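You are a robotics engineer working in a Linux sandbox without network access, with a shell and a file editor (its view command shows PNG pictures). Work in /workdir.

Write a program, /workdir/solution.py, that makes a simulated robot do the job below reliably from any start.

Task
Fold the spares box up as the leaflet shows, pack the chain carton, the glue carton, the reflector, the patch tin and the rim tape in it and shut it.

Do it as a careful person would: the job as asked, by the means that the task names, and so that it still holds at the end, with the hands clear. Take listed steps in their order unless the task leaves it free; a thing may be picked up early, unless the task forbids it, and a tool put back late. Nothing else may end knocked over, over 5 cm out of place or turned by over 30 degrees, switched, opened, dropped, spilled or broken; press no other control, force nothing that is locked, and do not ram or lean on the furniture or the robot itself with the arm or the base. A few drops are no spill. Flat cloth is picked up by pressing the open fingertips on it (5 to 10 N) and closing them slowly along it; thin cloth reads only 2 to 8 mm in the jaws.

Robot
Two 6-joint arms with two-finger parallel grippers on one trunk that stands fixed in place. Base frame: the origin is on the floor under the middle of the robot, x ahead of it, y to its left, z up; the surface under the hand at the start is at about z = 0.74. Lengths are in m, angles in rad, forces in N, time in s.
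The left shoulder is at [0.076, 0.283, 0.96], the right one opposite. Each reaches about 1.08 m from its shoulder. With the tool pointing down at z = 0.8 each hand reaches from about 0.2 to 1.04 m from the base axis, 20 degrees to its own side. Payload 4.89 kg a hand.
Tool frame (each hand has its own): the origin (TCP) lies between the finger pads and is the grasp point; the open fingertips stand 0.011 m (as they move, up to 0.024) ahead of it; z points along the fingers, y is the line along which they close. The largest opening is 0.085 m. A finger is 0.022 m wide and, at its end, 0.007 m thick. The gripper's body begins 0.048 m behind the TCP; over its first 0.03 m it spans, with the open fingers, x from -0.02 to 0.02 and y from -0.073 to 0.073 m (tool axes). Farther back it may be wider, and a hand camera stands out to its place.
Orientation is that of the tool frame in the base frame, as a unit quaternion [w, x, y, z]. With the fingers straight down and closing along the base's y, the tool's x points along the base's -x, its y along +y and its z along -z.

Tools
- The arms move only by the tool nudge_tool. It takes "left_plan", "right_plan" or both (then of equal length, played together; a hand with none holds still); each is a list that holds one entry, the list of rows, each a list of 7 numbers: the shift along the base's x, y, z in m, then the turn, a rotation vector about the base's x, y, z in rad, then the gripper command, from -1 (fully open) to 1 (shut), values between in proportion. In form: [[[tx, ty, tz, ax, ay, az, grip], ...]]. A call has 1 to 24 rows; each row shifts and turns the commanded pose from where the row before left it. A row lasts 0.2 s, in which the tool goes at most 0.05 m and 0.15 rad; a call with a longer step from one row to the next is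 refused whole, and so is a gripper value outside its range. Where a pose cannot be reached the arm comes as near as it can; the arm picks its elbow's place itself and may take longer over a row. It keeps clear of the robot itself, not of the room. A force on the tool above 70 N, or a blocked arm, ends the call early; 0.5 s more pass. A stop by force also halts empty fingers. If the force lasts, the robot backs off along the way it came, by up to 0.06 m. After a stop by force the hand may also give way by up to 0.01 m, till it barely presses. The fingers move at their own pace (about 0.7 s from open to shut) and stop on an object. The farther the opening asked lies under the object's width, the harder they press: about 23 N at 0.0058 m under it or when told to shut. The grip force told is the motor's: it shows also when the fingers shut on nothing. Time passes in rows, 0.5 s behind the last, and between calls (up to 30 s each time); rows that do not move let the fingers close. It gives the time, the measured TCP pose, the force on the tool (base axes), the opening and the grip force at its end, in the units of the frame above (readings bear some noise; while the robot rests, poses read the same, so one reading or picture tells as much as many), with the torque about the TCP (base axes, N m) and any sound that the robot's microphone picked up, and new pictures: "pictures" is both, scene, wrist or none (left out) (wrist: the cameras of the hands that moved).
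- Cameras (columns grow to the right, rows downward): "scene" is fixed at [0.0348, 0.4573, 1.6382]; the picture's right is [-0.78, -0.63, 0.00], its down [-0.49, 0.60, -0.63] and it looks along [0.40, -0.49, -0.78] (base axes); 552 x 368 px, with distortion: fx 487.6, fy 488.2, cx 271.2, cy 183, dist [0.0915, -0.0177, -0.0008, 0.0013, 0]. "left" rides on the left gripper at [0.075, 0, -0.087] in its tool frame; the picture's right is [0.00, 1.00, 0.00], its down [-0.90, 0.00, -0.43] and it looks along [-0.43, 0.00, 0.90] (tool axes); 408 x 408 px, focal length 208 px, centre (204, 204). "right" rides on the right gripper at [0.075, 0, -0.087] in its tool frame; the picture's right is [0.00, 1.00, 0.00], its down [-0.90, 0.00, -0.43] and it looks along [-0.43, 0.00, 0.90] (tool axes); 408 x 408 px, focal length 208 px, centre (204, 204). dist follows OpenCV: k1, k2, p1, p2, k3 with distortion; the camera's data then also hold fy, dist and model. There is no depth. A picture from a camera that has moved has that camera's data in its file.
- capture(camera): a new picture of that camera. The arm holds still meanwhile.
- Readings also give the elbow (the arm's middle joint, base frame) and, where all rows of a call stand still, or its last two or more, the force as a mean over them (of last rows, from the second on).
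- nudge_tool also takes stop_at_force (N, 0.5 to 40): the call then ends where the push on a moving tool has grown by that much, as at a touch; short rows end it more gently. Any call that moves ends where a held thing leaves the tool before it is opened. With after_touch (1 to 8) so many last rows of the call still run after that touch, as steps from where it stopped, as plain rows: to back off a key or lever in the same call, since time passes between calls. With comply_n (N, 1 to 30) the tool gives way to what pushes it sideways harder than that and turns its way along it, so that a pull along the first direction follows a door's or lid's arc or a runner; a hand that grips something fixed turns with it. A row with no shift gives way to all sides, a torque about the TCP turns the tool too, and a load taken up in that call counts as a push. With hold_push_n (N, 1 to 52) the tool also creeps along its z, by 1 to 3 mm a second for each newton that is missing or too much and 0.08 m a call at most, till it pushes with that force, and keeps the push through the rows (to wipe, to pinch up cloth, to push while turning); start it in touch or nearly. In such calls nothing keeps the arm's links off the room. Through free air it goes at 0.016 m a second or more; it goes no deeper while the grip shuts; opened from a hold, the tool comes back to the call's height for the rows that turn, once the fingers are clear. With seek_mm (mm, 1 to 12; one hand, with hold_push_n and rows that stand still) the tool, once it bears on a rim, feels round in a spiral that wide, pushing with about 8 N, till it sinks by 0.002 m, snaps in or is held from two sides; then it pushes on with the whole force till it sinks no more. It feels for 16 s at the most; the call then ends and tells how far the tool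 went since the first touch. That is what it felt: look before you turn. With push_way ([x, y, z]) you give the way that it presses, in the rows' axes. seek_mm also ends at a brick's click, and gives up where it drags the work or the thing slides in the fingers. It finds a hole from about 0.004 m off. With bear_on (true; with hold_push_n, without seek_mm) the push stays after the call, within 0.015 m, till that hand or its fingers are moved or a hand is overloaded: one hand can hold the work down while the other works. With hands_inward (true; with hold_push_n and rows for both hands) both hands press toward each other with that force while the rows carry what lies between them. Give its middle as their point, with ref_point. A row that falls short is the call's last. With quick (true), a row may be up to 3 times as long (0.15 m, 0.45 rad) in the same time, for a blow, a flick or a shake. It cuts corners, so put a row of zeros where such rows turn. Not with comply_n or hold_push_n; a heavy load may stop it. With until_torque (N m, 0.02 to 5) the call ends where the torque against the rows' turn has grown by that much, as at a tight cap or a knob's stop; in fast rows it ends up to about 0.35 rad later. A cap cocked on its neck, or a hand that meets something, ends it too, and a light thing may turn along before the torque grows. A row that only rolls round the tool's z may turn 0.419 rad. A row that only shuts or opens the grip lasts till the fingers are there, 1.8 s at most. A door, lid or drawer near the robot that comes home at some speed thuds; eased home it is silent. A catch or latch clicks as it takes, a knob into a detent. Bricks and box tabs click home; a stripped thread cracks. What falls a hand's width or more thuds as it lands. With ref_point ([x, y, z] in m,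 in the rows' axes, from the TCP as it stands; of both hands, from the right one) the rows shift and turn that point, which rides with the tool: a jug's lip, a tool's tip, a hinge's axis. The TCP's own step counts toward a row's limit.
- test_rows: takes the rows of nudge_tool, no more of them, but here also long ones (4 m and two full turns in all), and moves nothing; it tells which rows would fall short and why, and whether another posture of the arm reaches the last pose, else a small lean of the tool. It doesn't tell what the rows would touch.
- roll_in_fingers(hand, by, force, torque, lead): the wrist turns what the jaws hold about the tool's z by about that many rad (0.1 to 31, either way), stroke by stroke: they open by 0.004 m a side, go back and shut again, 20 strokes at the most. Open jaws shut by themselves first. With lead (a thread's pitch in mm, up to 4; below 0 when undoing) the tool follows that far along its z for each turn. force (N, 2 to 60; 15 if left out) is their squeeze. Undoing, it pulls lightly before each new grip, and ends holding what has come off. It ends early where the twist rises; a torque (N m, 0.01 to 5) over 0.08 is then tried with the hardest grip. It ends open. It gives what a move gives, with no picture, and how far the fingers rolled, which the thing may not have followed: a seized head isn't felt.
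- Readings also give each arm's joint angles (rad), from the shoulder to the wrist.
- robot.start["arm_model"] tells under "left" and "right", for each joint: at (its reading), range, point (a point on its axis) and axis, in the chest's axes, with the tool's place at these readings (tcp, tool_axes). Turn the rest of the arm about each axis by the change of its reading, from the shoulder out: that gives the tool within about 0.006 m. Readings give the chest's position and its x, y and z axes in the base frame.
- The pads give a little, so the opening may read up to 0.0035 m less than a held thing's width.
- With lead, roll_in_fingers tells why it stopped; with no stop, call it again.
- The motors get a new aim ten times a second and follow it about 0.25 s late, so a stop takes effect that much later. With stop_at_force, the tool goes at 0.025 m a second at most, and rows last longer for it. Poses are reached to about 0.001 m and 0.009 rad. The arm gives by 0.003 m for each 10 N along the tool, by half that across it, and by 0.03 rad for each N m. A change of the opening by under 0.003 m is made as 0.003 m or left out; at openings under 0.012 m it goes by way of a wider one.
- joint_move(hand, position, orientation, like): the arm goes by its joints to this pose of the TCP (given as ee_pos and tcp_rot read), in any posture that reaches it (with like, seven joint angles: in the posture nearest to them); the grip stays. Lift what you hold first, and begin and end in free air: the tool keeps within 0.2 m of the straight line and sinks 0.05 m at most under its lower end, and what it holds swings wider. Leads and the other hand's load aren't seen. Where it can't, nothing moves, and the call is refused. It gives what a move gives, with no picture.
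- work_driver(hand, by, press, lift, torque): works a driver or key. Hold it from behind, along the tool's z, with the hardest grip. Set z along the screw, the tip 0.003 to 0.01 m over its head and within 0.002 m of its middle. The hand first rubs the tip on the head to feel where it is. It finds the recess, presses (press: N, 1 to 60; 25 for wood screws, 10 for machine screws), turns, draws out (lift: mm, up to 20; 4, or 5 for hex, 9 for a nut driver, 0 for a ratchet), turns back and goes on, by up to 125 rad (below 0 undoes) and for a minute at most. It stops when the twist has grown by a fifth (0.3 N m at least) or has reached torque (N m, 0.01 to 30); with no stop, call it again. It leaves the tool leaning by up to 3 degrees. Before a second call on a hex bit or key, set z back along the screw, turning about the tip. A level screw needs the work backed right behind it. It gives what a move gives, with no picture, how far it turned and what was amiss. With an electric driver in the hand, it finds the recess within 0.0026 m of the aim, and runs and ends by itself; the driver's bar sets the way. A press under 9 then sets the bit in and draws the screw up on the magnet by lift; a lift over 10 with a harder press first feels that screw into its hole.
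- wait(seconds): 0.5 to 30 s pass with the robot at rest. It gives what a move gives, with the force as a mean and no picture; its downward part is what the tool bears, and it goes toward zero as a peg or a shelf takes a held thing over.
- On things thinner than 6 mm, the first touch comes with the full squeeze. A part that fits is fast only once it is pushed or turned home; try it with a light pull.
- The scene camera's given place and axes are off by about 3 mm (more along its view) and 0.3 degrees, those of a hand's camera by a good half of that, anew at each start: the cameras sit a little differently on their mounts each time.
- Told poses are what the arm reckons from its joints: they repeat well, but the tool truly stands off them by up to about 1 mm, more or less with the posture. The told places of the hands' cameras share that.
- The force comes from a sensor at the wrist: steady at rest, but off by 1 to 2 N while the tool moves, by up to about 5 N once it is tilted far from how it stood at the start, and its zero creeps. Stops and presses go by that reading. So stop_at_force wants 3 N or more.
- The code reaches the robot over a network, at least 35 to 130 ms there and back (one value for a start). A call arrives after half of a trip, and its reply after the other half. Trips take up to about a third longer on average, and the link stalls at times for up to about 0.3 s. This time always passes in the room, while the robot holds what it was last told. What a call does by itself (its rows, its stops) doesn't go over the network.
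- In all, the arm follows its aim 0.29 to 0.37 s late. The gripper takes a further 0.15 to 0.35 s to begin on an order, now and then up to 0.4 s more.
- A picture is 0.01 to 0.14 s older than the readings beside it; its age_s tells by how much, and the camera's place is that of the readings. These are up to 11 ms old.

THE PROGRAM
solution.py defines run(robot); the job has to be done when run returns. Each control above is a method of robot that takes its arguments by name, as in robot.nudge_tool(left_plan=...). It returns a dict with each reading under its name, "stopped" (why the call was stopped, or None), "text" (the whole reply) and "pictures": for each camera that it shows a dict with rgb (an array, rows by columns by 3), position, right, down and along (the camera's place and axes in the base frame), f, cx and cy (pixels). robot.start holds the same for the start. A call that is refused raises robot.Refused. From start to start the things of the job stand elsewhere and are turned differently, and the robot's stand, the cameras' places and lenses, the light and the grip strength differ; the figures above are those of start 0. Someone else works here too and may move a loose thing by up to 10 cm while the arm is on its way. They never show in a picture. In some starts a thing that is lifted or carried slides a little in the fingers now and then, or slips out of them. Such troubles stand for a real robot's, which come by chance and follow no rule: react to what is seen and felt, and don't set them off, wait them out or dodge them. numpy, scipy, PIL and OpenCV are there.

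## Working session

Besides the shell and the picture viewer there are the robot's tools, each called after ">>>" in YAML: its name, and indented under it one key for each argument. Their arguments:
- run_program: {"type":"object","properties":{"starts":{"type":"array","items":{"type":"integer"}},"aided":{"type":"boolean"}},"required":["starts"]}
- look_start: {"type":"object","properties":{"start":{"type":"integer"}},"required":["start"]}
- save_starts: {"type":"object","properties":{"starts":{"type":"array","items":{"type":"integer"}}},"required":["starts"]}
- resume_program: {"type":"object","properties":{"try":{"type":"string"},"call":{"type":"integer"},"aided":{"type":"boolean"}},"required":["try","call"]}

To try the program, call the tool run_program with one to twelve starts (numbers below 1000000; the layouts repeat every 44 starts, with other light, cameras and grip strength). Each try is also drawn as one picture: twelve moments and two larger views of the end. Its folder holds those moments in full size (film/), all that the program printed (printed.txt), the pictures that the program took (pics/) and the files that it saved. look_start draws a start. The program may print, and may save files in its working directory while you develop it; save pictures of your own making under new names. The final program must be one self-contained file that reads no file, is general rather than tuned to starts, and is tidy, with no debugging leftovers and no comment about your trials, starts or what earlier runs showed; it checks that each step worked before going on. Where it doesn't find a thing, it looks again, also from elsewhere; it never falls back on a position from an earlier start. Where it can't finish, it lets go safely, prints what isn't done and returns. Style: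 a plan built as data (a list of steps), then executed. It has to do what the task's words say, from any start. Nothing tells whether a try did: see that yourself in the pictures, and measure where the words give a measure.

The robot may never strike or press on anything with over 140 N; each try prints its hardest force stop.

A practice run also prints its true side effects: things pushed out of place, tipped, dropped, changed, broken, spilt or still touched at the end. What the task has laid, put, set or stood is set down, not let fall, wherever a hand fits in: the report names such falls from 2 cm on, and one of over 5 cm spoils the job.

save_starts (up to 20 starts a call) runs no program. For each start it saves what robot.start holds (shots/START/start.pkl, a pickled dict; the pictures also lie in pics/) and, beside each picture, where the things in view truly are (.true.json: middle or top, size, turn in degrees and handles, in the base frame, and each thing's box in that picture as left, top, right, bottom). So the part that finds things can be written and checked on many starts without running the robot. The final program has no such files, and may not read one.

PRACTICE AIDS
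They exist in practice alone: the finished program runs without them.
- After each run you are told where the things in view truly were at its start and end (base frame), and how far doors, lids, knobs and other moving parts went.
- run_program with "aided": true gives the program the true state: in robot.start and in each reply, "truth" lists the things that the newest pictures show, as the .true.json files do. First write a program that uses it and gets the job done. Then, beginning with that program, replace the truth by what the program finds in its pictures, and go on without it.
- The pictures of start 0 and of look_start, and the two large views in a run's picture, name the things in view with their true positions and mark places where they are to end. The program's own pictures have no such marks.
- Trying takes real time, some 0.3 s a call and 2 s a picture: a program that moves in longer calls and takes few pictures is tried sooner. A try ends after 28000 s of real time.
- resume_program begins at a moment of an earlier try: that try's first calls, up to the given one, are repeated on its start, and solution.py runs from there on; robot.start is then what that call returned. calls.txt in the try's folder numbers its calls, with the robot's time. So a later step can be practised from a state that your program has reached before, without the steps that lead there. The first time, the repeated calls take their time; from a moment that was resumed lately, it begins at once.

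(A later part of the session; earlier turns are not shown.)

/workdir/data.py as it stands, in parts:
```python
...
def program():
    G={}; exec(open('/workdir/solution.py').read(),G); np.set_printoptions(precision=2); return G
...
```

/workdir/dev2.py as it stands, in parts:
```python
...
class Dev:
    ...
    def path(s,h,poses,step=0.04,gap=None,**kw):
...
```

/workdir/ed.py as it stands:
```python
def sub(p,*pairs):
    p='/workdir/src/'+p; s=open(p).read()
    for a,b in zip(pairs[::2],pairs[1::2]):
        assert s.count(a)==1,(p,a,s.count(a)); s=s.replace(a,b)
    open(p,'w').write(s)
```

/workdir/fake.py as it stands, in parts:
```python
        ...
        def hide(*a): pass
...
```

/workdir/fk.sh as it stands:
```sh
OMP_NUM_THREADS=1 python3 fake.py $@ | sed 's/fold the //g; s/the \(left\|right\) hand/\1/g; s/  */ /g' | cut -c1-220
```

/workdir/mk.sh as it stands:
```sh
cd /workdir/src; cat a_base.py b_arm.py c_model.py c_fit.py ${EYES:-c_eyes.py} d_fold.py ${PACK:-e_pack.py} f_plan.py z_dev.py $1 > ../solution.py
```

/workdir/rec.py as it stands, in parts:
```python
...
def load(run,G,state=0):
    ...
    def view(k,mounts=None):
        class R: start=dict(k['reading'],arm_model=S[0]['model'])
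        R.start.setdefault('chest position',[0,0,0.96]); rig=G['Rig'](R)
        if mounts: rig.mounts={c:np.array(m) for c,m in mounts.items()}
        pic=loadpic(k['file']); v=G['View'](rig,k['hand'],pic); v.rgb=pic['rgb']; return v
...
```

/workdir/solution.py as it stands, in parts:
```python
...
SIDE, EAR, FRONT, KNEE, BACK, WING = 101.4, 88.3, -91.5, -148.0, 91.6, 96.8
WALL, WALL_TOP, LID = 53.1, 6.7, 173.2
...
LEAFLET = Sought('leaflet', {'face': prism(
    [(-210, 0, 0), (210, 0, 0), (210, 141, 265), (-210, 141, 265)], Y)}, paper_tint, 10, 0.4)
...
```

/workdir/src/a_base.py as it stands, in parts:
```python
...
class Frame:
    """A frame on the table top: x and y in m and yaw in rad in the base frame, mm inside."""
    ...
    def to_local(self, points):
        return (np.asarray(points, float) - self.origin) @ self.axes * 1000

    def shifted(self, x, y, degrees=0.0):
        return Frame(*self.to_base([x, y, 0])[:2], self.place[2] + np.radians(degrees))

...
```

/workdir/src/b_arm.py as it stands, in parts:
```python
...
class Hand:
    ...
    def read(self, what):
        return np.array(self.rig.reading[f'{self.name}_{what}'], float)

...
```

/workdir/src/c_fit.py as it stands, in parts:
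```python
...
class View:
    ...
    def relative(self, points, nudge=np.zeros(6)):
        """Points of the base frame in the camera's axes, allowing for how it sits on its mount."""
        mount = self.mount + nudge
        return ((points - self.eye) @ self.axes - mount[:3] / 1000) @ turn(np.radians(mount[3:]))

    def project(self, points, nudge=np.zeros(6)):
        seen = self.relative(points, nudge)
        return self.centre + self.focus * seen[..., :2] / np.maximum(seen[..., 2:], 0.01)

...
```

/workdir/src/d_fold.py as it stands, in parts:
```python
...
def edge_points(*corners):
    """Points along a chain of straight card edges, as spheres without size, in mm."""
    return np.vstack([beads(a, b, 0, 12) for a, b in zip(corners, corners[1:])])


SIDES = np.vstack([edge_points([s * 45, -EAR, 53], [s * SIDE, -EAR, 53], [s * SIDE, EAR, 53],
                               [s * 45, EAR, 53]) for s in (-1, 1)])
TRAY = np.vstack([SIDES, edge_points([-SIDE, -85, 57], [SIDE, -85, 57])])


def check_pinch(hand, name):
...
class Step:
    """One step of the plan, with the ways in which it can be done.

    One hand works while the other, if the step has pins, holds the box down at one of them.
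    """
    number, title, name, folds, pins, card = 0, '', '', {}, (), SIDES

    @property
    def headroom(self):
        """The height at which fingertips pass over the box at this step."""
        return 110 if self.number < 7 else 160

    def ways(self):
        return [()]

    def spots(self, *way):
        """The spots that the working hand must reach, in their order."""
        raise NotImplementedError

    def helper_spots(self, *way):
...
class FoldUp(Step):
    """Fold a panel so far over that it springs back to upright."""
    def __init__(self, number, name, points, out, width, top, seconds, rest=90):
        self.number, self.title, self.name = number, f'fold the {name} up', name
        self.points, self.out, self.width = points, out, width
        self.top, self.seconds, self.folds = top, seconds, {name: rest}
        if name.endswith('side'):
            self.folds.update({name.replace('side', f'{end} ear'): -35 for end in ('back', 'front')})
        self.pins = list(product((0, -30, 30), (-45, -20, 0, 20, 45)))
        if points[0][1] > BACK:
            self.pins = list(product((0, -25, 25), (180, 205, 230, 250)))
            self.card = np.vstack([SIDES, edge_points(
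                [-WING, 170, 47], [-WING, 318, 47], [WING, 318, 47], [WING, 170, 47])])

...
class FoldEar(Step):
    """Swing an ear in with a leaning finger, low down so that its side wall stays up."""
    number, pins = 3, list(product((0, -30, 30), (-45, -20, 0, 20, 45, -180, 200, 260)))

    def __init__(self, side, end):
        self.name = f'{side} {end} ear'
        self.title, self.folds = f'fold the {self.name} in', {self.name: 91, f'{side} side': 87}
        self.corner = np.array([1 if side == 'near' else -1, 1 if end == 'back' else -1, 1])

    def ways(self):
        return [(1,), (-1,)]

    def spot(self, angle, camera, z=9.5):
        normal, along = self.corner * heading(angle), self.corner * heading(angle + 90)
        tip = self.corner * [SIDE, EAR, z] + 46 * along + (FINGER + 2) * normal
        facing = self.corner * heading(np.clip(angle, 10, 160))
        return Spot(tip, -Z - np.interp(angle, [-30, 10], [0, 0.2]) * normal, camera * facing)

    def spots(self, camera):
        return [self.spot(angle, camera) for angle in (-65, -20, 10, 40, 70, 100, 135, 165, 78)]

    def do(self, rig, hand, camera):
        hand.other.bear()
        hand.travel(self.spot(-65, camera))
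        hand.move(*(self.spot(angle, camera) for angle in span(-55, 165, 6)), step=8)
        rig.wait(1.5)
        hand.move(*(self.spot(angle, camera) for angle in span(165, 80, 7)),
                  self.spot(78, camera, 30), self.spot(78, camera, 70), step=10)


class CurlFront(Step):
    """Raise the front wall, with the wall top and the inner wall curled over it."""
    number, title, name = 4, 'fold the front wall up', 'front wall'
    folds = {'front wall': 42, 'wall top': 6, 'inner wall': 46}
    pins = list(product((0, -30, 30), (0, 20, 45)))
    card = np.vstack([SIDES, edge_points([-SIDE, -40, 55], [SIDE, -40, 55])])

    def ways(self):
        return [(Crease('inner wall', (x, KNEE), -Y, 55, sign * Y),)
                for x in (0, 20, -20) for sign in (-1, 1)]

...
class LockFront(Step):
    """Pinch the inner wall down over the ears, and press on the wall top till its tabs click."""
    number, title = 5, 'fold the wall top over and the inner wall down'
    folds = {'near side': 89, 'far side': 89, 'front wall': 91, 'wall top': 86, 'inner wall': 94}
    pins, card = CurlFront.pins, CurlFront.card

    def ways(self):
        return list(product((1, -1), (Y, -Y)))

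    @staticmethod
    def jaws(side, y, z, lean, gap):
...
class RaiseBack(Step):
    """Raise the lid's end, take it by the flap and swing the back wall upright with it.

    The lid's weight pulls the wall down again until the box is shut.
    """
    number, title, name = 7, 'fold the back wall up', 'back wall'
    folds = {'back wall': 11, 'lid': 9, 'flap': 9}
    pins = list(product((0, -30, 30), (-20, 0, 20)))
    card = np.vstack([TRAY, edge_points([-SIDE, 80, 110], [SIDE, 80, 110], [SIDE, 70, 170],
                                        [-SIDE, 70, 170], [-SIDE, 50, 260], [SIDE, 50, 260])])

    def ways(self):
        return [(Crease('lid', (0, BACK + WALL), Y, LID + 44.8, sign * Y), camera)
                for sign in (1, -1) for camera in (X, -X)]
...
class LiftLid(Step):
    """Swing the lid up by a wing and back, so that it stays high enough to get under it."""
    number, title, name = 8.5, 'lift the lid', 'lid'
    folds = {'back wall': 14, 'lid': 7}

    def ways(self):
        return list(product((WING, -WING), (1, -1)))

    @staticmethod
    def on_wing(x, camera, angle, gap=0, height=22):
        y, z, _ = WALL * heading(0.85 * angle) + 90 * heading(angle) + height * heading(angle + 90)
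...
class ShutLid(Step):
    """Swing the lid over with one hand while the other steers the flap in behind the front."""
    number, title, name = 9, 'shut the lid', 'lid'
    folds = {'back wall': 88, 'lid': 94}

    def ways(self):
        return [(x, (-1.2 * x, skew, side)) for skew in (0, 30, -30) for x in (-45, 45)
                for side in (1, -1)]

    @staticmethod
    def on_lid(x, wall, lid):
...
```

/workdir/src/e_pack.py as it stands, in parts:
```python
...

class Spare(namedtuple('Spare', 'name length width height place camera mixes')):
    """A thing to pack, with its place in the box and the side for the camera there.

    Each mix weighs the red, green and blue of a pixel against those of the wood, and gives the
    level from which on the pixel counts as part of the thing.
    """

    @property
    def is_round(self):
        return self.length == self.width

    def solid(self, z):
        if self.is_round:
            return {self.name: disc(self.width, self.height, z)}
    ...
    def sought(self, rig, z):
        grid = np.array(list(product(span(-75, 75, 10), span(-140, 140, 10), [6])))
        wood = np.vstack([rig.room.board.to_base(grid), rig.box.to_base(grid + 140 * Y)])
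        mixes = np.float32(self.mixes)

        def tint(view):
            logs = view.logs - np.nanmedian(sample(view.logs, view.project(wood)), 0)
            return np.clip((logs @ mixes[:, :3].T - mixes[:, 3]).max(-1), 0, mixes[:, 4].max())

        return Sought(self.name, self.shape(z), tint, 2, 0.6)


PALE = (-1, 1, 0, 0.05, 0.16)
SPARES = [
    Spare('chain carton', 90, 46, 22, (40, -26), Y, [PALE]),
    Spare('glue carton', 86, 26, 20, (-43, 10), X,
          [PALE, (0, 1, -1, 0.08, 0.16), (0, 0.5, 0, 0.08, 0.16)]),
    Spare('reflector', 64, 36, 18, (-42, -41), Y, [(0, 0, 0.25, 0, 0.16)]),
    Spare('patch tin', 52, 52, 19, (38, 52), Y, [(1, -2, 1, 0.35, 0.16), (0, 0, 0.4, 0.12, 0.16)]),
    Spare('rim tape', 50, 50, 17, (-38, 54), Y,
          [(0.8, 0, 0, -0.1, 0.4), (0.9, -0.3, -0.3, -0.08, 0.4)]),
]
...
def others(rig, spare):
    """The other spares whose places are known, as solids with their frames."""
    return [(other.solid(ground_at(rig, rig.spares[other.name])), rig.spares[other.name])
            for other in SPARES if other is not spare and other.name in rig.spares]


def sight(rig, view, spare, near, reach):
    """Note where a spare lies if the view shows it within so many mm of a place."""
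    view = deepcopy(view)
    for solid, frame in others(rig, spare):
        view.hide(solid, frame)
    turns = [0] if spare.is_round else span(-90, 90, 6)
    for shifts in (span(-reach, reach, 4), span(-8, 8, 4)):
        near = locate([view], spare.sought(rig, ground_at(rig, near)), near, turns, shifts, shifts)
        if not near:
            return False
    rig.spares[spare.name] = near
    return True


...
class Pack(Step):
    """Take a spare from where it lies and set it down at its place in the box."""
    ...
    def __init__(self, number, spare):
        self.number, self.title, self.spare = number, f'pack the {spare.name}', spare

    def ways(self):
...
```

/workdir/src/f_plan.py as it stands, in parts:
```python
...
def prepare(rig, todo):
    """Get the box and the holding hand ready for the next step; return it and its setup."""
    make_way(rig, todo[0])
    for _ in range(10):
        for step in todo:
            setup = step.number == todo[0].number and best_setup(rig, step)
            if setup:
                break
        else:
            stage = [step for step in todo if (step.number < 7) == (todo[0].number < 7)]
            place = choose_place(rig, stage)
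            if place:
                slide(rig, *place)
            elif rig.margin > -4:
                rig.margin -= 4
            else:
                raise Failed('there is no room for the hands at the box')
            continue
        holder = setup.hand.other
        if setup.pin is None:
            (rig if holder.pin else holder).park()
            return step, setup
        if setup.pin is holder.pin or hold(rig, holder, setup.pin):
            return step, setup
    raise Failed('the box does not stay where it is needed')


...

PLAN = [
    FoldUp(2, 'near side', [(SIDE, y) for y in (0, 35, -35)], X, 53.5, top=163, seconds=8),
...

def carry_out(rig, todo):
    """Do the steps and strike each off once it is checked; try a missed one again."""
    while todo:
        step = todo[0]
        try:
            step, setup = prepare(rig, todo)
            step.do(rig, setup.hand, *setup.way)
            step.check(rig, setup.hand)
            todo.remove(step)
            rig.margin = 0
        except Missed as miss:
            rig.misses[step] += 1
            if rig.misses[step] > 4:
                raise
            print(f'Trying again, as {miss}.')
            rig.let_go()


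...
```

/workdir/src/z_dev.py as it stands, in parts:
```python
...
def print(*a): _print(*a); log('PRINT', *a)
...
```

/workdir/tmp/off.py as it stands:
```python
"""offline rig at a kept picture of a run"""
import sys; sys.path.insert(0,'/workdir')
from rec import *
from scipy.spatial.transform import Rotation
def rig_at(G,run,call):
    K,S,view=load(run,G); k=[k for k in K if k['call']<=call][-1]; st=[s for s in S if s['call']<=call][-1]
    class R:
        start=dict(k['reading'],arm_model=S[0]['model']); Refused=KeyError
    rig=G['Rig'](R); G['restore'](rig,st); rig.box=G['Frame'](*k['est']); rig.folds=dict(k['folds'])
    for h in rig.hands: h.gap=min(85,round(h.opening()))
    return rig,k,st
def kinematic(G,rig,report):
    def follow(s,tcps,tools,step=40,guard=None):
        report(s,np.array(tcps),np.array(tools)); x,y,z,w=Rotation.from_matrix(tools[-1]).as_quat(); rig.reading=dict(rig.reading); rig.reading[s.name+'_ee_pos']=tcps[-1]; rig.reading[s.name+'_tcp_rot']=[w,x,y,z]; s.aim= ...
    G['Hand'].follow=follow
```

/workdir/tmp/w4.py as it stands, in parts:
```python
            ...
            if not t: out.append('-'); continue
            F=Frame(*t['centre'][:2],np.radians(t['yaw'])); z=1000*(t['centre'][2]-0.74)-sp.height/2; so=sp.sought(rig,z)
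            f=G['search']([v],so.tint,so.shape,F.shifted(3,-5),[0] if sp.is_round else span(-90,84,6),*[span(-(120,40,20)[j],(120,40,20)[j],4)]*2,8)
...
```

```bash
cd /workdir; cat rec.py; cat tmp/x7.py; cat tmp/x6.py
```

```text
"""views of a run from its pics/ and kept.pkl"""
import sys,json,time; sys.path.insert(0,'/workdir')
from data import *
from vis import loadpic,truth
def load(run,G,state=0):
    d=f'/workdir/runs/{run}/'; K=pickle.load(open(d+'kept.pkl','rb')); S=json.load(open(d+'states.json')); files=sorted(glob.glob(d+'pics/*.png'),key=lambda f:int(os.path.basename(f).split('_')[0]))
    files=[f for f in files if not os.path.basename(f).startswith('000')]
    for k,f in zip(K,files): assert k['hand'] in f,(k['hand'],f); k['file']=f
    def view(k,mounts=None):
        class R: start=dict(k['reading'],arm_model=S[0]['model'])
        R.start.setdefault('chest position',[0,0,0.96]); rig=G['Rig'](R)
        if mounts: rig.mounts={c:np.array(m) for c,m in mounts.items()}
        pic=loadpic(k['file']); v=G['View'](rig,k['hand'],pic); v.rgb=pic['rgb']; return v
    return K,S,view
from off import *
G=program()
for s,c in ((63,617),(63,620),(60,574),(77,560),(82,593),(83,542),(79,576)):
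    rig,k,st=rig_at(G,f'049_start{s}',c); K,S,view=load(f'049_start{s}',G); v=view(k,st['mounts']); out=[]
    for g in G['PLAN'][-1].guesses(rig):
        f=G['fit_box'](rig,[v],rig.box,[g]); out.append(f"{f.angles['back wall']:.0f},{f.angles['lid']:.0f}:{f.share:.2f}/{(2*f.share-1)*f.count:.0f}")
    print(s,k['call'],*out)
from off import *
for s in (79,63,60,77,82,83):
    G={}; exec(open(f'/workdir/runs/049_start{s}/solution.py').read(),G); S=json.load(open(f'/workdir/runs/049_start{s}/states.json')); c=[x for x in S if x['tag']=='do shut the lid'][0]['call']
    rig,k,st=rig_at(G,f'049_start{s}',c); su=G['best_setup'](rig,G['PLAN'][-1]); K,_,_=load(f'049_start{s}',G); k=[k for k in K if k['call']>c][0:2]
    T=k[0]['T']; b=G['frame_from'](T) if 'spares box' in T else None
    nxt=[x for x in S if x['call']>c][0]
    print(s,su.hand.name,su.way,[ (n,t['now']) for n,t in T.items() if 'wing' in n or 'flap' in n], b and G['_err'](G['Frame'](*k[1]['est']),b), [x['call'] for x in k])
```

```bash
cd /workdir && cat > tmp/y1.py <<'E'
"""collect item views: cache (logs, geometry, truth) for offline finder tests"""
from off import *
import copy
G=program(); D=[]
for run in sorted(glob.glob('/workdir/runs/049_*')+glob.glob('/workdir/runs/048_*')):
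    run=os.path.basename(run); K,S,view=load(run,G)
    for k in K:
        if k['hand']=='scene': continue
        st=[s for s in S if s['call']<=k['call']] or S[:1]; st=st[-1]
        if not st['board']: continue
        items={}
        v=None
        for sp in G['SPARES']:
            t=k['T'].get(sp.name)
            if not t: continue
            v=v or view(k,st['mounts']); c=np.array(t['centre']); px=v.project(c[None])[0]; rel=v.relative(c[None])[0]
            if rel[2]<0.42 and 40<px[0]<368 and 30<px[1]<300 and np.isfinite(v.logs[int(px[1]),int(px[0]),0]): items[sp.name]=(c[:2],np.radians(t['yaw']),rel[2])
        if items and (k['step']=='survey' and k is [x for x in K if x['step']=='survey'][-1] or k['step'].startswith('pack')):
            D.append(dict(run=run,call=k['call'],step=k['step'],view=dict(v.__dict__),items=items,all={n:(t['centre'][:2],np.radians(t['yaw'])) for n,t in k['T'].items() if n in [s.name for s in G['SPARES']]},board=st['board'],box=k['est']))
pickle.dump(D,open('/workdir/tmp/items.pkl','wb')); print(len(D),sum(len(d['items']) for d in D), len({d['run'] for d in D}))
E
cd tmp && time python3 y1.py; cat ../data.py | head -30
```

```text
107 321 14
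"""kept pictures with true box frame and true folds"""
import pickle, glob, os, sys, numpy as np, cv2
sys.path.insert(0,'/workdir'); os.chdir('/workdir/tmp')
np.set_printoptions(precision=2, suppress=True, linewidth=200)
def program():
    G={}; exec(open('/workdir/solution.py').read(),G); np.set_printoptions(precision=2); return G
def myname(n): return n.replace('left','far').replace('right','near').replace('lid wing','wing').replace('lid flap','flap')
def kept(run,G):
    K=pickle.load(open(f'/workdir/runs/{run}/kept.pkl','rb')); true={}; box=None
    for k in K:
        T=k['T']; true.update({myname(n):t['now'] for n,t in T.items() if 'now' in t}); k['true']=dict(true); k['run']=run
        k['fresh']='spares box' in T
        if k['fresh']: box=G['frame_from'](T)
        k['box']=box
    return K
def sheet(tiles,n,f='/workdir/tmp/a.png'):
    h=max(t.shape[0] for t in tiles); w=max(t.shape[1] for t in tiles)
    tiles=[np.pad(t,((0,h-t.shape[0]),(0,w-t.shape[1]),(0,0))) for t in tiles]; tiles+=[0*tiles[0]]*(-len(tiles)%n)
    cv2.imwrite(f,np.vstack([np.hstack(tiles[k:k+n]) for k in range(0,len(tiles),n)])[...,::-1])
_M={}
def view_of(G,k,mounts=None):
    import json
    if k['run'] not in _M: _M[k['run']]=json.load(open(f"/workdir/runs/{k['run']}/states.json"))[0]['model']
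    class R: start=dict(k['reading'],arm_model=_M[k['run']])
    R.start.setdefault('chest position',[0,0,0.96]); rig=G['Rig'](R)
    if mounts: rig.mounts=mounts
    return G['View'](rig,k['hand'],k['pic'])
def draw(G,v,rgb,shape,frame,col=(0,255,0),im=None):
    if im is None:
        im=np.uint8(np.nan_to_num(np.exp(v.logs)-6,nan=0).clip(0,255)); im[np.isnan(v.logs[...,0])]=rgb[np.isnan(v.logs[...,0])]//2+np.uint8([0,0,70])
real	0m15.866s
user	0m11.790s
sys	0m1.333s
```

```bash
cd /workdir/tmp && cat > y2.py <<'E'
from off import *
import copy
from multiprocessing import Pool
G=program(); D=pickle.load(open('/workdir/tmp/items.pkl','rb')); Frame=G['Frame']
class Rg: pass
def mk(d):
    v=object.__new__(G['View']); v.__dict__.update(copy.deepcopy(d['view'])); rig=Rg(); rig.room=Rg(); rig.room.board=Frame(*d['board']); rig.box=Frame(*d['box'])
    rig.spares={n:Frame(*c,y) for n,(c,y) in d['all'].items()}; return v,rig
def one(a):
    i,name,mod,neg=a; d=D[i]; v,rig=mk(d); sp=[s for s in G['SPARES'] if s.name==name][0]; sp=mod(sp) if mod else sp; true=rig.spares[name]
    if G['ground_at'](rig,true)!=9: return None
    for solid,f in G['others'](rig,sp): v.hide(solid,f)
    if neg: v.hide({'a':G['block'](sp.length+8,sp.width+8,sp.height,9)},true)
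    near=rig.room.board if neg else true.shifted(3,-2,5); turns=[0] if sp.is_round else G['span'](-90,90,6)
    for sh in ((G['span'](-160,160,4),) if neg else (G['span'](-12,12,4),G['span'](-8,8,4))):
        so=sp.sought(rig,9); fr=G['search']([v],so.tint,so.shape,near,turns,sh,sh,4*so.spacing); f=G['fit']([v],so.tint,lambda _:so.shape,fr,spacing=so.spacing); near=f.frame
    return (f.share if f.count>20 else 0),np.linalg.norm(true.to_local(near.origin)[:2]),d['run'][-2:],d['call'],d['items'][name][2],i
def ev(name,mod=None,neg=True,show=4):
    idx=[i for i,d in enumerate(D) if name in d['items']]
    with Pool(2) as p:
        P=[r for r in p.map(one,[(i,name,mod,False) for i in idx]) if r]; N=[r for r in p.map(one,[(i,name,mod,True) for i in idx[::2]]) if r] if neg else []
    s=np.array([r[0] for r in P]); e=np.array([r[1] for r in P])
    print(name,len(P),'share',np.percentile(s,[0,5,20,50]),'err',np.percentile(e,[50,90,100]),'neg',np.sort([r[0] for r in N])[::-1][:5],'worst',[(r[2],r[3],round(r[0],2),round(r[1],1)) for r in sorted(P)[:show]],flush=True); return P,N
if __name__=='__main__':
    for s in G['SPARES']: ev(s.name)
E
time OMP_NUM_THREADS=1 python3 y2.py 2>&1 | sed 's/np.float64//g'
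```

```text
chain carton 31 share [0.75 0.77 0.78 0.86] err [1.87 3.36 5.54] neg [0.6  0.51 0.5  0.49 0.41] worst [('81', 29, (0.75), (5.5)), ('70', 340, (0.77), (1.9)), ('70', 330, (0.77), (1.5)), ('70', 320, (0.77), (1.7))]
glue carton 38 share [0.7  0.72 0.78 0.88] err [1.57 2.39 2.97] neg [0.55 0.54 0.5  0.48 0.47] worst [('83', 30, (0.7), (1.3)), ('83', 37, (0.71), (1.1)), ('79', 349, (0.73), (3.0)), ('74', 30, (0.73), (1.3))]
reflector 44 share [0.97 0.98 0.99 1.  ] err [1.6  2.87 3.68] neg [0.66 0.64 0.59 0.52 0.51] worst [('82', 377, (0.97), (0.9)), ('70', 293, (0.98), (2.4)), ('82', 339, (0.98), (3.7)), ('53', 304, (0.98), (3.3))]
patch tin 56 share [0.54 0.6  0.69 0.84] err [1.37 3.08 3.91] neg [0.31 0.3  0.3  0.29 0.22] worst [('53', 304, (0.54), (0.9)), ('70', 293, (0.54), (0.8)), ('53', 376, (0.56), (3.5)), ('54', 25, (0.61), (1.2))]
rim tape 51 share [0.56 0.61 0.71 0.8 ] err [1.29 2.51 3.69] neg [0.36 0.33 0.31 0.3  0.3 ] worst [('63', 390, (0.56), (1.5)), ('83', 344, (0.58), (1.3)), ('70', 334, (0.61), (1.0)), ('70', 324, (0.61), (0.8))]
real	0m24.427s
user	0m42.510s
sys	0m1.945s
```

```bash
cd /workdir/tmp && sed -i "s/board=st\['board'\],/board=st['board'],leaflet=st['leaflet'],/" y1.py && python3 y1.py && python3 - <<'E'
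s=open('y2.py').read()
s=s.replace("    if G['ground_at'](rig,true)!=9: return None\n","    z=G['ground_at'](rig,true)\n    if HIDE and d['leaflet']: v.hide(G['LEAFLET'].shape,Frame(*d['leaflet']))\n    if (z==3)!=INBOX: return None\n").replace("sp.height,9)","sp.height,z)").replace("so=sp.sought(rig,9)","so=sp.sought(rig,z)").replace("class Rg: pass","class Rg: pass\nHIDE='h' in sys.argv; INBOX='b' in sys.argv")
open('y2.py','w').write(s)
E
for a in x h "h b"; do echo $a; OMP_NUM_THREADS=1 python3 y2.py $a 2>&1 | sed 's/np.float64//g' | cut -c1-260; done
```

```text
107 321 14
x
chain carton 31 share [0.75 0.77 0.78 0.86] err [1.87 3.36 5.54] neg [0.6  0.51 0.5  0.49 0.41] worst [('81', 29, (0.75), (5.5)), ('70', 340, (0.77), (1.9)), ('70', 330, (0.77), (1.5)), ('70', 320, (0.77), (1.7))]
glue carton 38 share [0.7  0.72 0.78 0.88] err [1.57 2.39 2.97] neg [0.55 0.54 0.5  0.48 0.47] worst [('83', 30, (0.7), (1.3)), ('83', 37, (0.71), (1.1)), ('79', 349, (0.73), (3.0)), ('74', 30, (0.73), (1.3))]
reflector 46 share [0.   0.98 0.99 1.  ] err [ 1.63  2.97 18.08] neg [0.66 0.64 0.59 0.52 0.51] worst [('77', 368, (0.0), (18.1)), ('82', 377, (0.97), (0.9)), ('70', 293, (0.98), (2.4)), ('82', 339, (0.98), (3.7))]
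patch tin 57 share [0.54 0.6  0.68 0.84] err [1.38 3.23 7.61] neg [0.31 0.3  0.3  0.29 0.22] worst [('53', 304, (0.54), (0.9)), ('70', 293, (0.54), (0.8)), ('53', 376, (0.56), (3.5)), ('54', 25, (0.61), (1.2))]
rim tape 51 share [0.56 0.61 0.71 0.8 ] err [1.29 2.51 3.69] neg [0.36 0.33 0.31 0.3  0.3 ] worst [('63', 390, (0.56), (1.5)), ('83', 344, (0.58), (1.3)), ('70', 334, (0.61), (1.0)), ('70', 324, (0.61), (0.8))]
h
chain carton 31 share [0.75 0.78 0.82 0.86] err [1.87 3.36 5.54] neg [0.46 0.41 0.38 0.37 0.15] worst [('81', 29, (0.75), (5.5)), ('79', 28, (0.77), (4.2)), ('53', 30, (0.78), (0.7)), ('77', 316, (0.78), (2.7))]
glue carton 38 share [0.7  0.72 0.78 0.88] err [1.57 2.39 2.97] neg [0.55 0.52 0.46 0.3  0.28] worst [('83', 30, (0.7), (1.3)), ('83', 37, (0.71), (1.1)), ('79', 349, (0.73), (3.0)), ('74', 30, (0.73), (1.3))]
reflector 46 share [0.   0.98 0.99 1.  ] err [ 1.63  2.97 18.08] neg [0.66 0.64 0.59 0.5  0.46] worst [('77', 368, (0.0), (18.1)), ('82', 377, (0.97), (0.9)), ('70', 293, (0.98), (2.4)), ('82', 339, (0.98), (3.7))]
patch tin 57 share [0.54 0.6  0.68 0.84] err [1.38 3.23 7.61] neg [0.11 0.11 0.09 0.02 0.  ] worst [('53', 304, (0.54), (0.9)), ('70', 293, (0.54), (0.8)), ('53', 376, (0.56), (3.5)), ('54', 25, (0.61), (1.2))]
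rim tape 51 share [0.56 0.61 0.71 0.8 ] err [1.29 2.51 3.69] neg [0.36 0.33 0.3  0.25 0.23] worst [('63', 390, (0.56), (1.5)), ('83', 344, (0.58), (1.3)), ('70', 334, (0.61), (1.0)), ('70', 324, (0.61), (0.8))]
h b
chain carton 34 share [0.05 0.21 0.36 0.58] err [ 3.24 16.67 23.19] neg [0.15 0.07 0.01 0.   0.  ] worst [('83', 376, (0.05), (23.2)), ('63', 449, (0.12), (16.7)), ('53', 396, (0.26), (19.9)), ('82', 407, (0.28), (15.4))]
glue carton 26 share [0.   0.   0.   0.71] err [ 2.21 17.49 22.53] neg [0.34 0.14 0.   0.   0.  ] worst [('83', 394, 0, (10.8)), ('60', 408, 0, (14.4)), ('77', 410, 0, (15.1)), ('63', 469, 0, (16.7))]
reflector 17 share [0.25 0.26 0.31 0.61] err [ 9.16 20.64 21.  ] neg [0. 0. 0. 0. 0.] worst [('82', 427, (0.25), (9.2)), ('63', 469, (0.26), (4.3)), ('83', 394, (0.28), (13.3)), ('53', 418, (0.31), (4.6))]
patch tin 14 share [0.   0.   0.   0.53] err [13.08 35.64 38.25] neg [0 0 0 0 0] worst [('53', 396, 0, (34.5)), ('77', 390, 0, (34.7)), ('60', 390, 0, (35.8)), ('63', 449, 0, (38.3))]
rim tape 7 share [0.06 0.06 0.06 0.11] err [16.42 21.34 24.59] neg [0.21 0.   0.   0.   0.  ] worst [('83', 394, (0.06), (14.6)), ('53', 418, (0.06), (14.1)), ('60', 408, (0.07), (14.6)), ('63', 469, (0.11), (18.7))]
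```

```bash
cd /workdir && python3 - <<'E'
from ed import sub
sub('e_pack.py',"'name length width height place camera mixes')","'name length width height place camera least mixes')",
'''    Each mix weighs the red, green and blue of a pixel against those of the wood, and gives the
    level from which on the pixel counts as part of the thing.
''','''    At least a certain share of its outline has to show in a view. Each mix weighs the red, green
    and blue of a pixel against those of the wood, and gives the level from which on the pixel
    counts as part of the thing, and the most that it counts.
''',"tint, 2, 0.6)","tint, 2, self.least)",
'''    Spare('chain carton', 90, 46, 22, (40, -26), Y, [PALE]),
    Spare('glue carton', 86, 26, 20, (-43, 10), X,
''','''    Spare('chain carton', 90, 46, 22, (40, -26), Y, 0.58, [PALE]),
    Spare('glue carton', 86, 26, 20, (-43, 10), X, 0.6,
''','''(-42, -41), Y, [(0, 0, 0.25, 0, 0.16)]),
    Spare('patch tin', 52, 52, 19, (38, 52), Y, [(1, -2, 1, 0.35, 0.16), (0, 0, 0.4, 0.12, 0.16)]),
    Spare('rim tape', 50, 50, 17, (-38, 54), Y,
''','''(-42, -41), Y, 0.75, [(0, 0, 0.25, 0, 0.16)]),
    Spare('patch tin', 52, 52, 19, (38, 52), Y, 0.42,
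          [(1, -2, 1, 0.35, 0.16), (0, 0, 0.4, 0.12, 0.16)]),
    Spare('rim tape', 50, 50, 17, (-38, 54), Y, 0.45,
''','''    for solid, frame in others(rig, spare):
        view.hide(solid, frame)
''','''    for shape, frame in [*others(rig, spare), (LEAFLET.shape, rig.room.leaflet)]:
        view.hide(shape, frame)
''','''        self.number, self.title, self.spare = number, f'pack the {spare.name}', spare
''','''        super().__init__(number)
        self.title, self.spare = f'pack the {spare.name}', spare
''')
sub('d_fold.py','''    One hand works while the other, if the step has pins, holds the box down at one of them.
    """
    number, title, name, folds, pins, card = 0, '', '', {}, (), SIDES

    @property
    def headroom(self):
        """The height at which fingertips pass over the box at this step."""
        return 110 if self.number < 7 else 160
''','''    One hand works while the other, if the step has pins, holds the box down at one of them,
    clear of the card's edges. Fingertips pass over the box at the headroom's height.
    """
    title, name, folds, pins, card, headroom = '', '', {}, (), SIDES, OVER_LID

    def __init__(self, number):
        self.number = number
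''','''TRAY = np.vstack([SIDES, edge_points([-SIDE, -85, 57], [SIDE, -85, 57])])
''','''TRAY = np.vstack([SIDES, edge_points([-SIDE, -85, 57], [SIDE, -85, 57])])
OVER_TRAY, OVER_LID = 110, 160
''','''        self.number, self.title, self.name = number, f'fold the {name} up', name
''','''        super().__init__(number)
        self.title, self.name = f'fold the {name} up', name
''','''            self.folds.update({name.replace('side', f'{end} ear'): -35 for end in ('back', 'front')})
        self.pins = list(product((0, -30, 30), (-45, -20, 0, 20, 45)))
        if points[0][1] > BACK:
''','''            self.folds.update({name.replace('side', f'{end} ear'): -35 for end in ('back', 'front')})
            self.pins, self.headroom = list(product((0, -30, 30), (-45, -20, 0, 20, 45))), OVER_TRAY
        else:
''','''    number, pins = 3, list(product((0, -30, 30), (-45, -20, 0, 20, 45, -180, 200, 260)))

    def __init__(self, side, end):
''','''    pins = list(product((0, -30, 30), (-45, -20, 0, 20, 45, -180, 200, 260)))
    headroom = OVER_TRAY

    def __init__(self, number, side, end):
        super().__init__(number)
''',"number, title, name = 4, 'fold the front wall up', 'front wall'","title, name, headroom = 'fold the front wall up', 'front wall', OVER_TRAY",
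"number, title = 5, 'fold the wall top over and the inner wall down'","title, headroom = 'fold the wall top over and the inner wall down', OVER_TRAY",
"number, title, name = 7, 'fold","title, name = 'fold","number, title, name = 8.5, 'lift","title, name = 'lift","number, title, name = 9, 'shut","title, name = 'shut")
s=open('src/f_plan.py').read()
a=s.index('PLAN = ['); b=s.index('def carry_out')
s=s[:a]+'''# The steps in the leaflet's order; those that share a number may be done in any order.
PLAN = [
    FoldUp(1, 'near side', [(SIDE, y) for y in (0, 35, -35)], X, 53.5, top=163, seconds=8),
    FoldUp(1, 'far side', [(-SIDE, y) for y in (0, 35, -35)], -X, 53.5, top=163, seconds=8),
    FoldEar(2, 'far', 'back'),
    FoldEar(2, 'far', 'front'),
    FoldEar(2, 'near', 'back'),
    FoldEar(2, 'near', 'front'),
    CurlFront(3),
    LockFront(4),
    RaiseBack(5),
    *(Pack(number, spare) for number, spare in enumerate(SPARES, 6)),
    FoldUp(11, 'far wing', [(-WING, y) for y in (250, 215, 280)], -X, 46, top=160, seconds=4),
    FoldUp(11, 'near wing', [(WING, y) for y in (250, 215, 280)], X, 46, top=160, seconds=4),
    FoldUp(11, 'flap', [(x, BACK + WALL + LID) for x in (0, -35, 35)], Y, 44.8, top=125, seconds=4,
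           rest=70),
    LiftLid(12),
    ShutLid(13),
]


'''+s[b:]
s=s.replace("if (step.number < 7) == (todo[0].number < 7)]","if step.headroom == todo[0].headroom]")
open('src/f_plan.py','w').write(s)
E
sh mk.sh; sh fk.sh 2>&1 | awk '{print}' | cut -c1-110 | grep -c . ; sh fk.sh 0 27 | cut -c1-200; python3 -m pyflakes solution.py 2>&1 | head
```

```text
44
0 l|llll|rllrrrrrrlr|rrr n418 13s sp4 arm 16 room 8 l [ 30 -75] 0;l [-0 50] 0;l [-30 -75] 8
27 rrrrl|rl|l|rrrrrrrrrrr n428 12s sp-2 arm 10 room 8 r [-90 125] 32;r [-15 25] -8;r [ 0 -75] 0
python3.13: No module named pyflakes
```

```bash
cd /workdir && sh fk.sh > tmp/dry.txt 2>&1; grep -c . tmp/dry.txt; grep -E "Stopped|Trying|Error|@" tmp/dry.txt
```

```text
44
```

>>> run_program:
  starts: [71,125,45,50,51,55,58,78,86,56,72,44]
  aided: true

```text
start 71: the program ran to its end; ended at 1481 s after 654 calls; force stops 0; side effects: none; picture: runs/055_start71/film.png
truly, at the start (base frame, m): spares box middle [0.389, -0.268, 0.741], turned 164.0 degrees; chain carton middle [0.476, 0.019, 0.76], turned -142.0 degrees; spares box inside top [0.388, -0.27, 0.743], turned 164.0 degrees; glue carton middle [0.433, 0.074, 0.759], turned -149.0 degrees; reflector middle [0.434, 0.153, 0.758], turned -140.0 degrees; patch tin middle [0.352, 0.119, 0.758], turned -135.0 degrees; rim tape middle [0.38, 0.211, 0.757], turned -145.0 degrees; box leaflet middle [0.689, -0.258, 0.873], turned -91.0 degrees; spares box left side middle [0.512, -0.304, 0.741], turned to 0.0 degrees (shut 90.0, open 0.0); spares box left back ear middle [0.479, -0.416, 0.741], turned to 0.0 degrees (shut 90.0, open 0.0); spares box left front ear middle [0.545, -0.191, 0.741], turned to -0.0 degrees (shut 90.0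, open 0.0); spares box left lid wing middle [0.437, -0.526, 0.741], turned to 0.0 degrees (shut 90.0, open 0.0); spares box back wall middle [0.356, -0.381, 0.741], turned to -0.0 degrees (shut 90.0, open 0.0); spares board middle [0.412, 0.111, 0.744], turned -145.0 degrees; spares box front wall middle [0.422, -0.154, 0.741], turned to -0.0 degrees (shut 90.0, open 0.0); spares box lid middle [0.324, -0.49, 0.741], turned to 0.0 degrees (shut 90.0, open 0.0)
truly, at the end (base frame, m): spares box middle [0.449, -0.351, 0.741], turned -172.0 degrees; spares box inside top [0.45, -0.353, 0.743], turned -172.0 degrees; spares box lid middle [0.45, -0.358, 0.791], turned to 94.4 degrees (shut 90.0, open 0.0); spares box right back ear middle [0.39, -0.449, 0.768], turned to 89.5 degrees (shut 90.0, open 0.0); spares box back wall middle [0.462, -0.443, 0.768], turned to 87.7 degrees (shut 90.0, open 0.0); spares box right lid wing middle [0.354, -0.369, 0.77], turned to 89.6 degrees (shut 90.0, open 0.0); spares box left back ear middle [0.533, -0.429, 0.768], turned to 89.5 degrees (shut 90.0, open 0.0); spares box right side middle [0.349, -0.365, 0.768], turned to 89.7 degrees (shut 90.0, open 0.0); spares box wall top middle [0.437, -0.264, 0.795], turned to 85.3 degrees (shut 90.0, open 0.0); spares box left lid wing middle [0.546, -0.342, 0.77], turned to 90.2 degrees (shut 90.0, open 0.0); spares box left side middle [0.55, -0.337, 0.768], turned to 89.9 degrees (shut 90.0, open 0.0); spares box lid flap middle [0.438, -0.272, 0.766], turned to 85.4 degrees (shut 90.0, open 0.0); spares box inner wall middle [0.438, -0.267, 0.769], turned to 93.9 degrees (shut 90.0, open 0.0); spares box right front ear middle [0.366, -0.274, 0.768], turned to 89.6 degrees (shut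 90.0, open 0.0); spares box front wall middle [0.437, -0.26, 0.768], turned to 89.5 degrees (shut 90.0, open 0.0); spares box left front ear middle [0.509, -0.254, 0.768], turned to 89.6 degrees (shut 90.0, open 0.0)
truly, parts that move: spares box left side turns from 90 (shut) to 0 (open) degrees: 0 at the start, 0 to 156 on the way, 89.9 at the end; spares box left back ear turns from 90 (shut) to 0 (open) degrees: 0 at the start, -62.4 to 164.5 on the way, 89.5 at the end; spares box left front ear turns from 90 (shut) to 0 (open) degrees: -0 at the start, -62.4 to 163.1 on the way, 89.6 at the end; spares box left lid wing turns from 90 (shut) to 0 (open) degrees: 0 at the start, 0 to 156.1 on the way, 90.2 at the end; spares box back wall turns from 90 (shut) to 0 (open) degrees: -0 at the start, -0.1 to 88.7 on the way, 87.7 at the end; spares box front wall turns from 90 (shut) to 0 (open) degrees: -0 at the start, -0.1 to 90.6 on the way, 89.5 at the end; spares box lid turns from 90 (shut) to 0 (open) degrees: 0 at the start, -0.1 to 94.4 on the way, 94.4 at the end; spares box wall top turns from 90 (shut) to 0 (open) degrees: -0 at the start, -0.3 to 87.3 on the way, 85.3 at the end
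Trying again, as the fingers do not get round the glue carton.
Trying again, as the patch tin slipped out of the fingers.
The box is folded, packed and shut.

start 125: the program ran to its end; ended at 1399 s after 608 calls; force stops 0; side effects: none; picture: runs/055_start125/film.png
truly, at the start (base frame, m): spares box middle [0.327, -0.226, 0.741], turned 177.0 degrees; chain carton middle [0.455, 0.065, 0.76], turned -170.0 degrees; spares box inside top [0.327, -0.228, 0.743], turned 177.0 degrees; glue carton middle [0.442, 0.134, 0.759], turned -177.0 degrees; reflector middle [0.48, 0.203, 0.758], turned -168.0 degrees; patch tin middle [0.392, 0.21, 0.758], turned -163.0 degrees; rim tape middle [0.459, 0.279, 0.757], turned -173.0 degrees; box leaflet middle [0.69, -0.111, 0.873], turned -91.0 degrees; spares box left side middle [0.455, -0.234, 0.741], turned to 0.0 degrees (shut 90.0, open 0.0); spares box left back ear middle [0.448, -0.351, 0.741], turned to 0.0 degrees (shut 90.0, open 0.0); spares board middle [0.441, 0.176, 0.744], turned -173.0 degrees; spares box left front ear middle [0.461, -0.116, 0.741], turned to -0.0 degrees (shut 90.0, open 0.0); spares box left lid wing middle [0.431, -0.467, 0.741], turned to 0.0 degrees (shut 90.0, open 0.0); spares box back wall middle [0.32, -0.344, 0.741], turned to -0.0 degrees (shut 90.0, open 0.0); spares box front wall middle [0.333, -0.108, 0.741], turned to -0.0 degrees (shut 90.0, open 0.0); spares box wall top middle [0.335, -0.078, 0.741], turned to -0.0 degrees (shut 90.0, open 0.0)
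truly, at the end (base frame, m): spares box middle [0.462, -0.283, 0.741], turned -157.0 degrees; chain carton middle [0.417, -0.276, 0.754], turned 112.0 degrees; spares box inside top [0.463, -0.285, 0.743], turned -157.0 degrees; spares box lid middle [0.465, -0.29, 0.791], turned to 94.4 degrees (shut 90.0, open 0.0); spares box right back ear middle [0.429, -0.393, 0.768], turned to 89.7 degrees (shut 90.0, open 0.0); spares box back wall middle [0.497, -0.369, 0.768], turned to 87.8 degrees (shut 90.0, open 0.0); spares box right lid wing middle [0.374, -0.325, 0.77], turned to 89.7 degrees (shut 90.0, open 0.0); spares box right side middle [0.368, -0.322, 0.768], turned to 89.7 degrees (shut 90.0, open 0.0); spares box wall top middle [0.428, -0.202, 0.795], turned to 83.5 degrees (shut 90.0, open 0.0); spares box left side middle [0.556, -0.244, 0.768], turned to 89.7 degrees (shut 90.0, open 0.0); spares box inner wall middle [0.429, -0.205, 0.769], turned to 95.7 degrees (shut 90.0, open 0.0); spares box lid flap middle [0.431, -0.209, 0.766], turned to 85.4 degrees (shut 90.0, open 0.0); spares box right front ear middle [0.361, -0.23, 0.768], turned to 89.6 degrees (shut 90.0, open 0.0); spares box front wall middle [0.427, -0.199, 0.768], turned to 89.5 degrees (shut 90.0, open 0.0); spares box left front ear middle [0.495, -0.174, 0.768], turned to 89.6 degrees (shut 90.0, open 0.0); box leaflet middle [0.69, -0.111, 0.873], turned -91.0 degrees
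truly, parts that move: spares box left side turns from 90 (shut) to 0 (open) degrees: 0 at the start, 0 to 157.5 on the way, 89.7 at the end; spares box left back ear turns from 90 (shut) to 0 (open) degrees: 0 at the start, -67.3 to 165.6 on the way, 89.7 at the end; spares box left front ear turns from 90 (shut) to 0 (open) degrees: -0 at the start, -67.3 to 163.1 on the way, 89.6 at the end; spares box left lid wing turns from 90 (shut) to 0 (open) degrees: 0 at the start, 0 to 155.3 on the way, 89.6 at the end; spares box back wall turns from 90 (shut) to 0 (open) degrees: -0 at the start, -0.2 to 89.5 on the way, 87.8 at the end; spares box front wall turns from 90 (shut) to 0 (open) degrees: -0 at the start, -0.2 to 90.6 on the way, 89.5 at the end; spares box wall top turns from 90 (shut) to 0 (open) degrees: -0 at the start, -0.3 to 85.1 on the way, 83.5 at the end; spares box lid flap turns from 90 (shut) to 0 (open) degrees: 0 at the start, -0.2 to 122 on the way, 85.4 at the end
The box is folded, packed and shut.

start 45: the program ran to its end; ended at 1459 s after 616 calls; force stops 0; side effects: none; picture: runs/055_start45/film.png
truly, at the start (base frame, m): spares box middle [0.41, -0.248, 0.741], turned -163.0 degrees; chain carton middle [0.627, 0.124, 0.76], turned -91.0 degrees; spares box inside top [0.411, -0.249, 0.743], turned -163.0 degrees; glue carton middle [0.557, 0.125, 0.759], turned -98.0 degrees; reflector middle [0.497, 0.175, 0.758], turned -89.0 degrees; patch tin middle [0.472, 0.09, 0.758], turned -84.0 degrees; rim tape middle [0.418, 0.169, 0.757], turned -94.0 degrees; box leaflet middle [0.743, -0.275, 0.873], turned -89.0 degrees; spares box left side middle [0.533, -0.211, 0.741], turned to 0.0 degrees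 (shut 90.0, open 0.0); spares board middle [0.516, 0.132, 0.744], turned -94.0 degrees; spares box left front ear middle [0.499, -0.098, 0.741], turned to -0.0 degrees (shut 90.0, open 0.0); spares box left back ear middle [0.567, -0.323, 0.741], turned to 0.0 degrees (shut 90.0, open 0.0); spares box front wall middle [0.376, -0.134, 0.741], turned to -0.0 degrees (shut 90.0, open 0.0); spares box back wall middle [0.444, -0.361, 0.741], turned to -0.0 degrees (shut 90.0, open 0.0); spares box wall top middle [0.367, -0.106, 0.741], turned to -0.0 degrees (shut 90.0, open 0.0); spares box left lid wing middle [0.591, -0.438, 0.741], turned to 0.0 degrees (shut 90.0, open 0.0)
truly, at the end (base frame, m): spares box middle [0.471, -0.339, 0.741], turned -169.0 degrees; spares box inside top [0.471, -0.341, 0.743], turned -169.0 degrees; spares box lid middle [0.472, -0.346, 0.791], turned to 94.4 degrees (shut 90.0, open 0.0); spares box right back ear middle [0.417, -0.439, 0.768], turned to 89.6 degrees (shut 90.0, open 0.0); spares box back wall middle [0.488, -0.43, 0.768], turned to 87.7 degrees (shut 90.0, open 0.0); spares box right lid wing middle [0.376, -0.362, 0.77], turned to 89.6 degrees (shut 90.0, open 0.0); spares box right side middle [0.371, -0.358, 0.768], turned to 89.7 degrees (shut 90.0, open 0.0); spares box wall top middle [0.454, -0.252, 0.795], turned to 86.1 degrees (shut 90.0, open 0.0); spares box left lid wing middle [0.567, -0.325, 0.77], turned to 91.1 degrees (shut 90.0, open 0.0); spares box left side middle [0.571, -0.32, 0.768], turned to 89.7 degrees (shut 90.0, open 0.0); spares box lid flap middle [0.456, -0.26, 0.766], turned to 85.4 degrees (shut 90.0, open 0.0); spares box inner wall middle [0.455, -0.256, 0.769], turned to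 93.1 degrees (shut 90.0, open 0.0); spares box right front ear middle [0.383, -0.266, 0.768], turned to 89.6 degrees (shut 90.0, open 0.0); spares box front wall middle [0.453, -0.249, 0.768], turned to 89.5 degrees (shut 90.0, open 0.0); spares box left front ear middle [0.525, -0.238, 0.768], turned to 89.6 degrees (shut 90.0, open 0.0); box leaflet middle [0.743, -0.275, 0.873], turned -89.0 degrees
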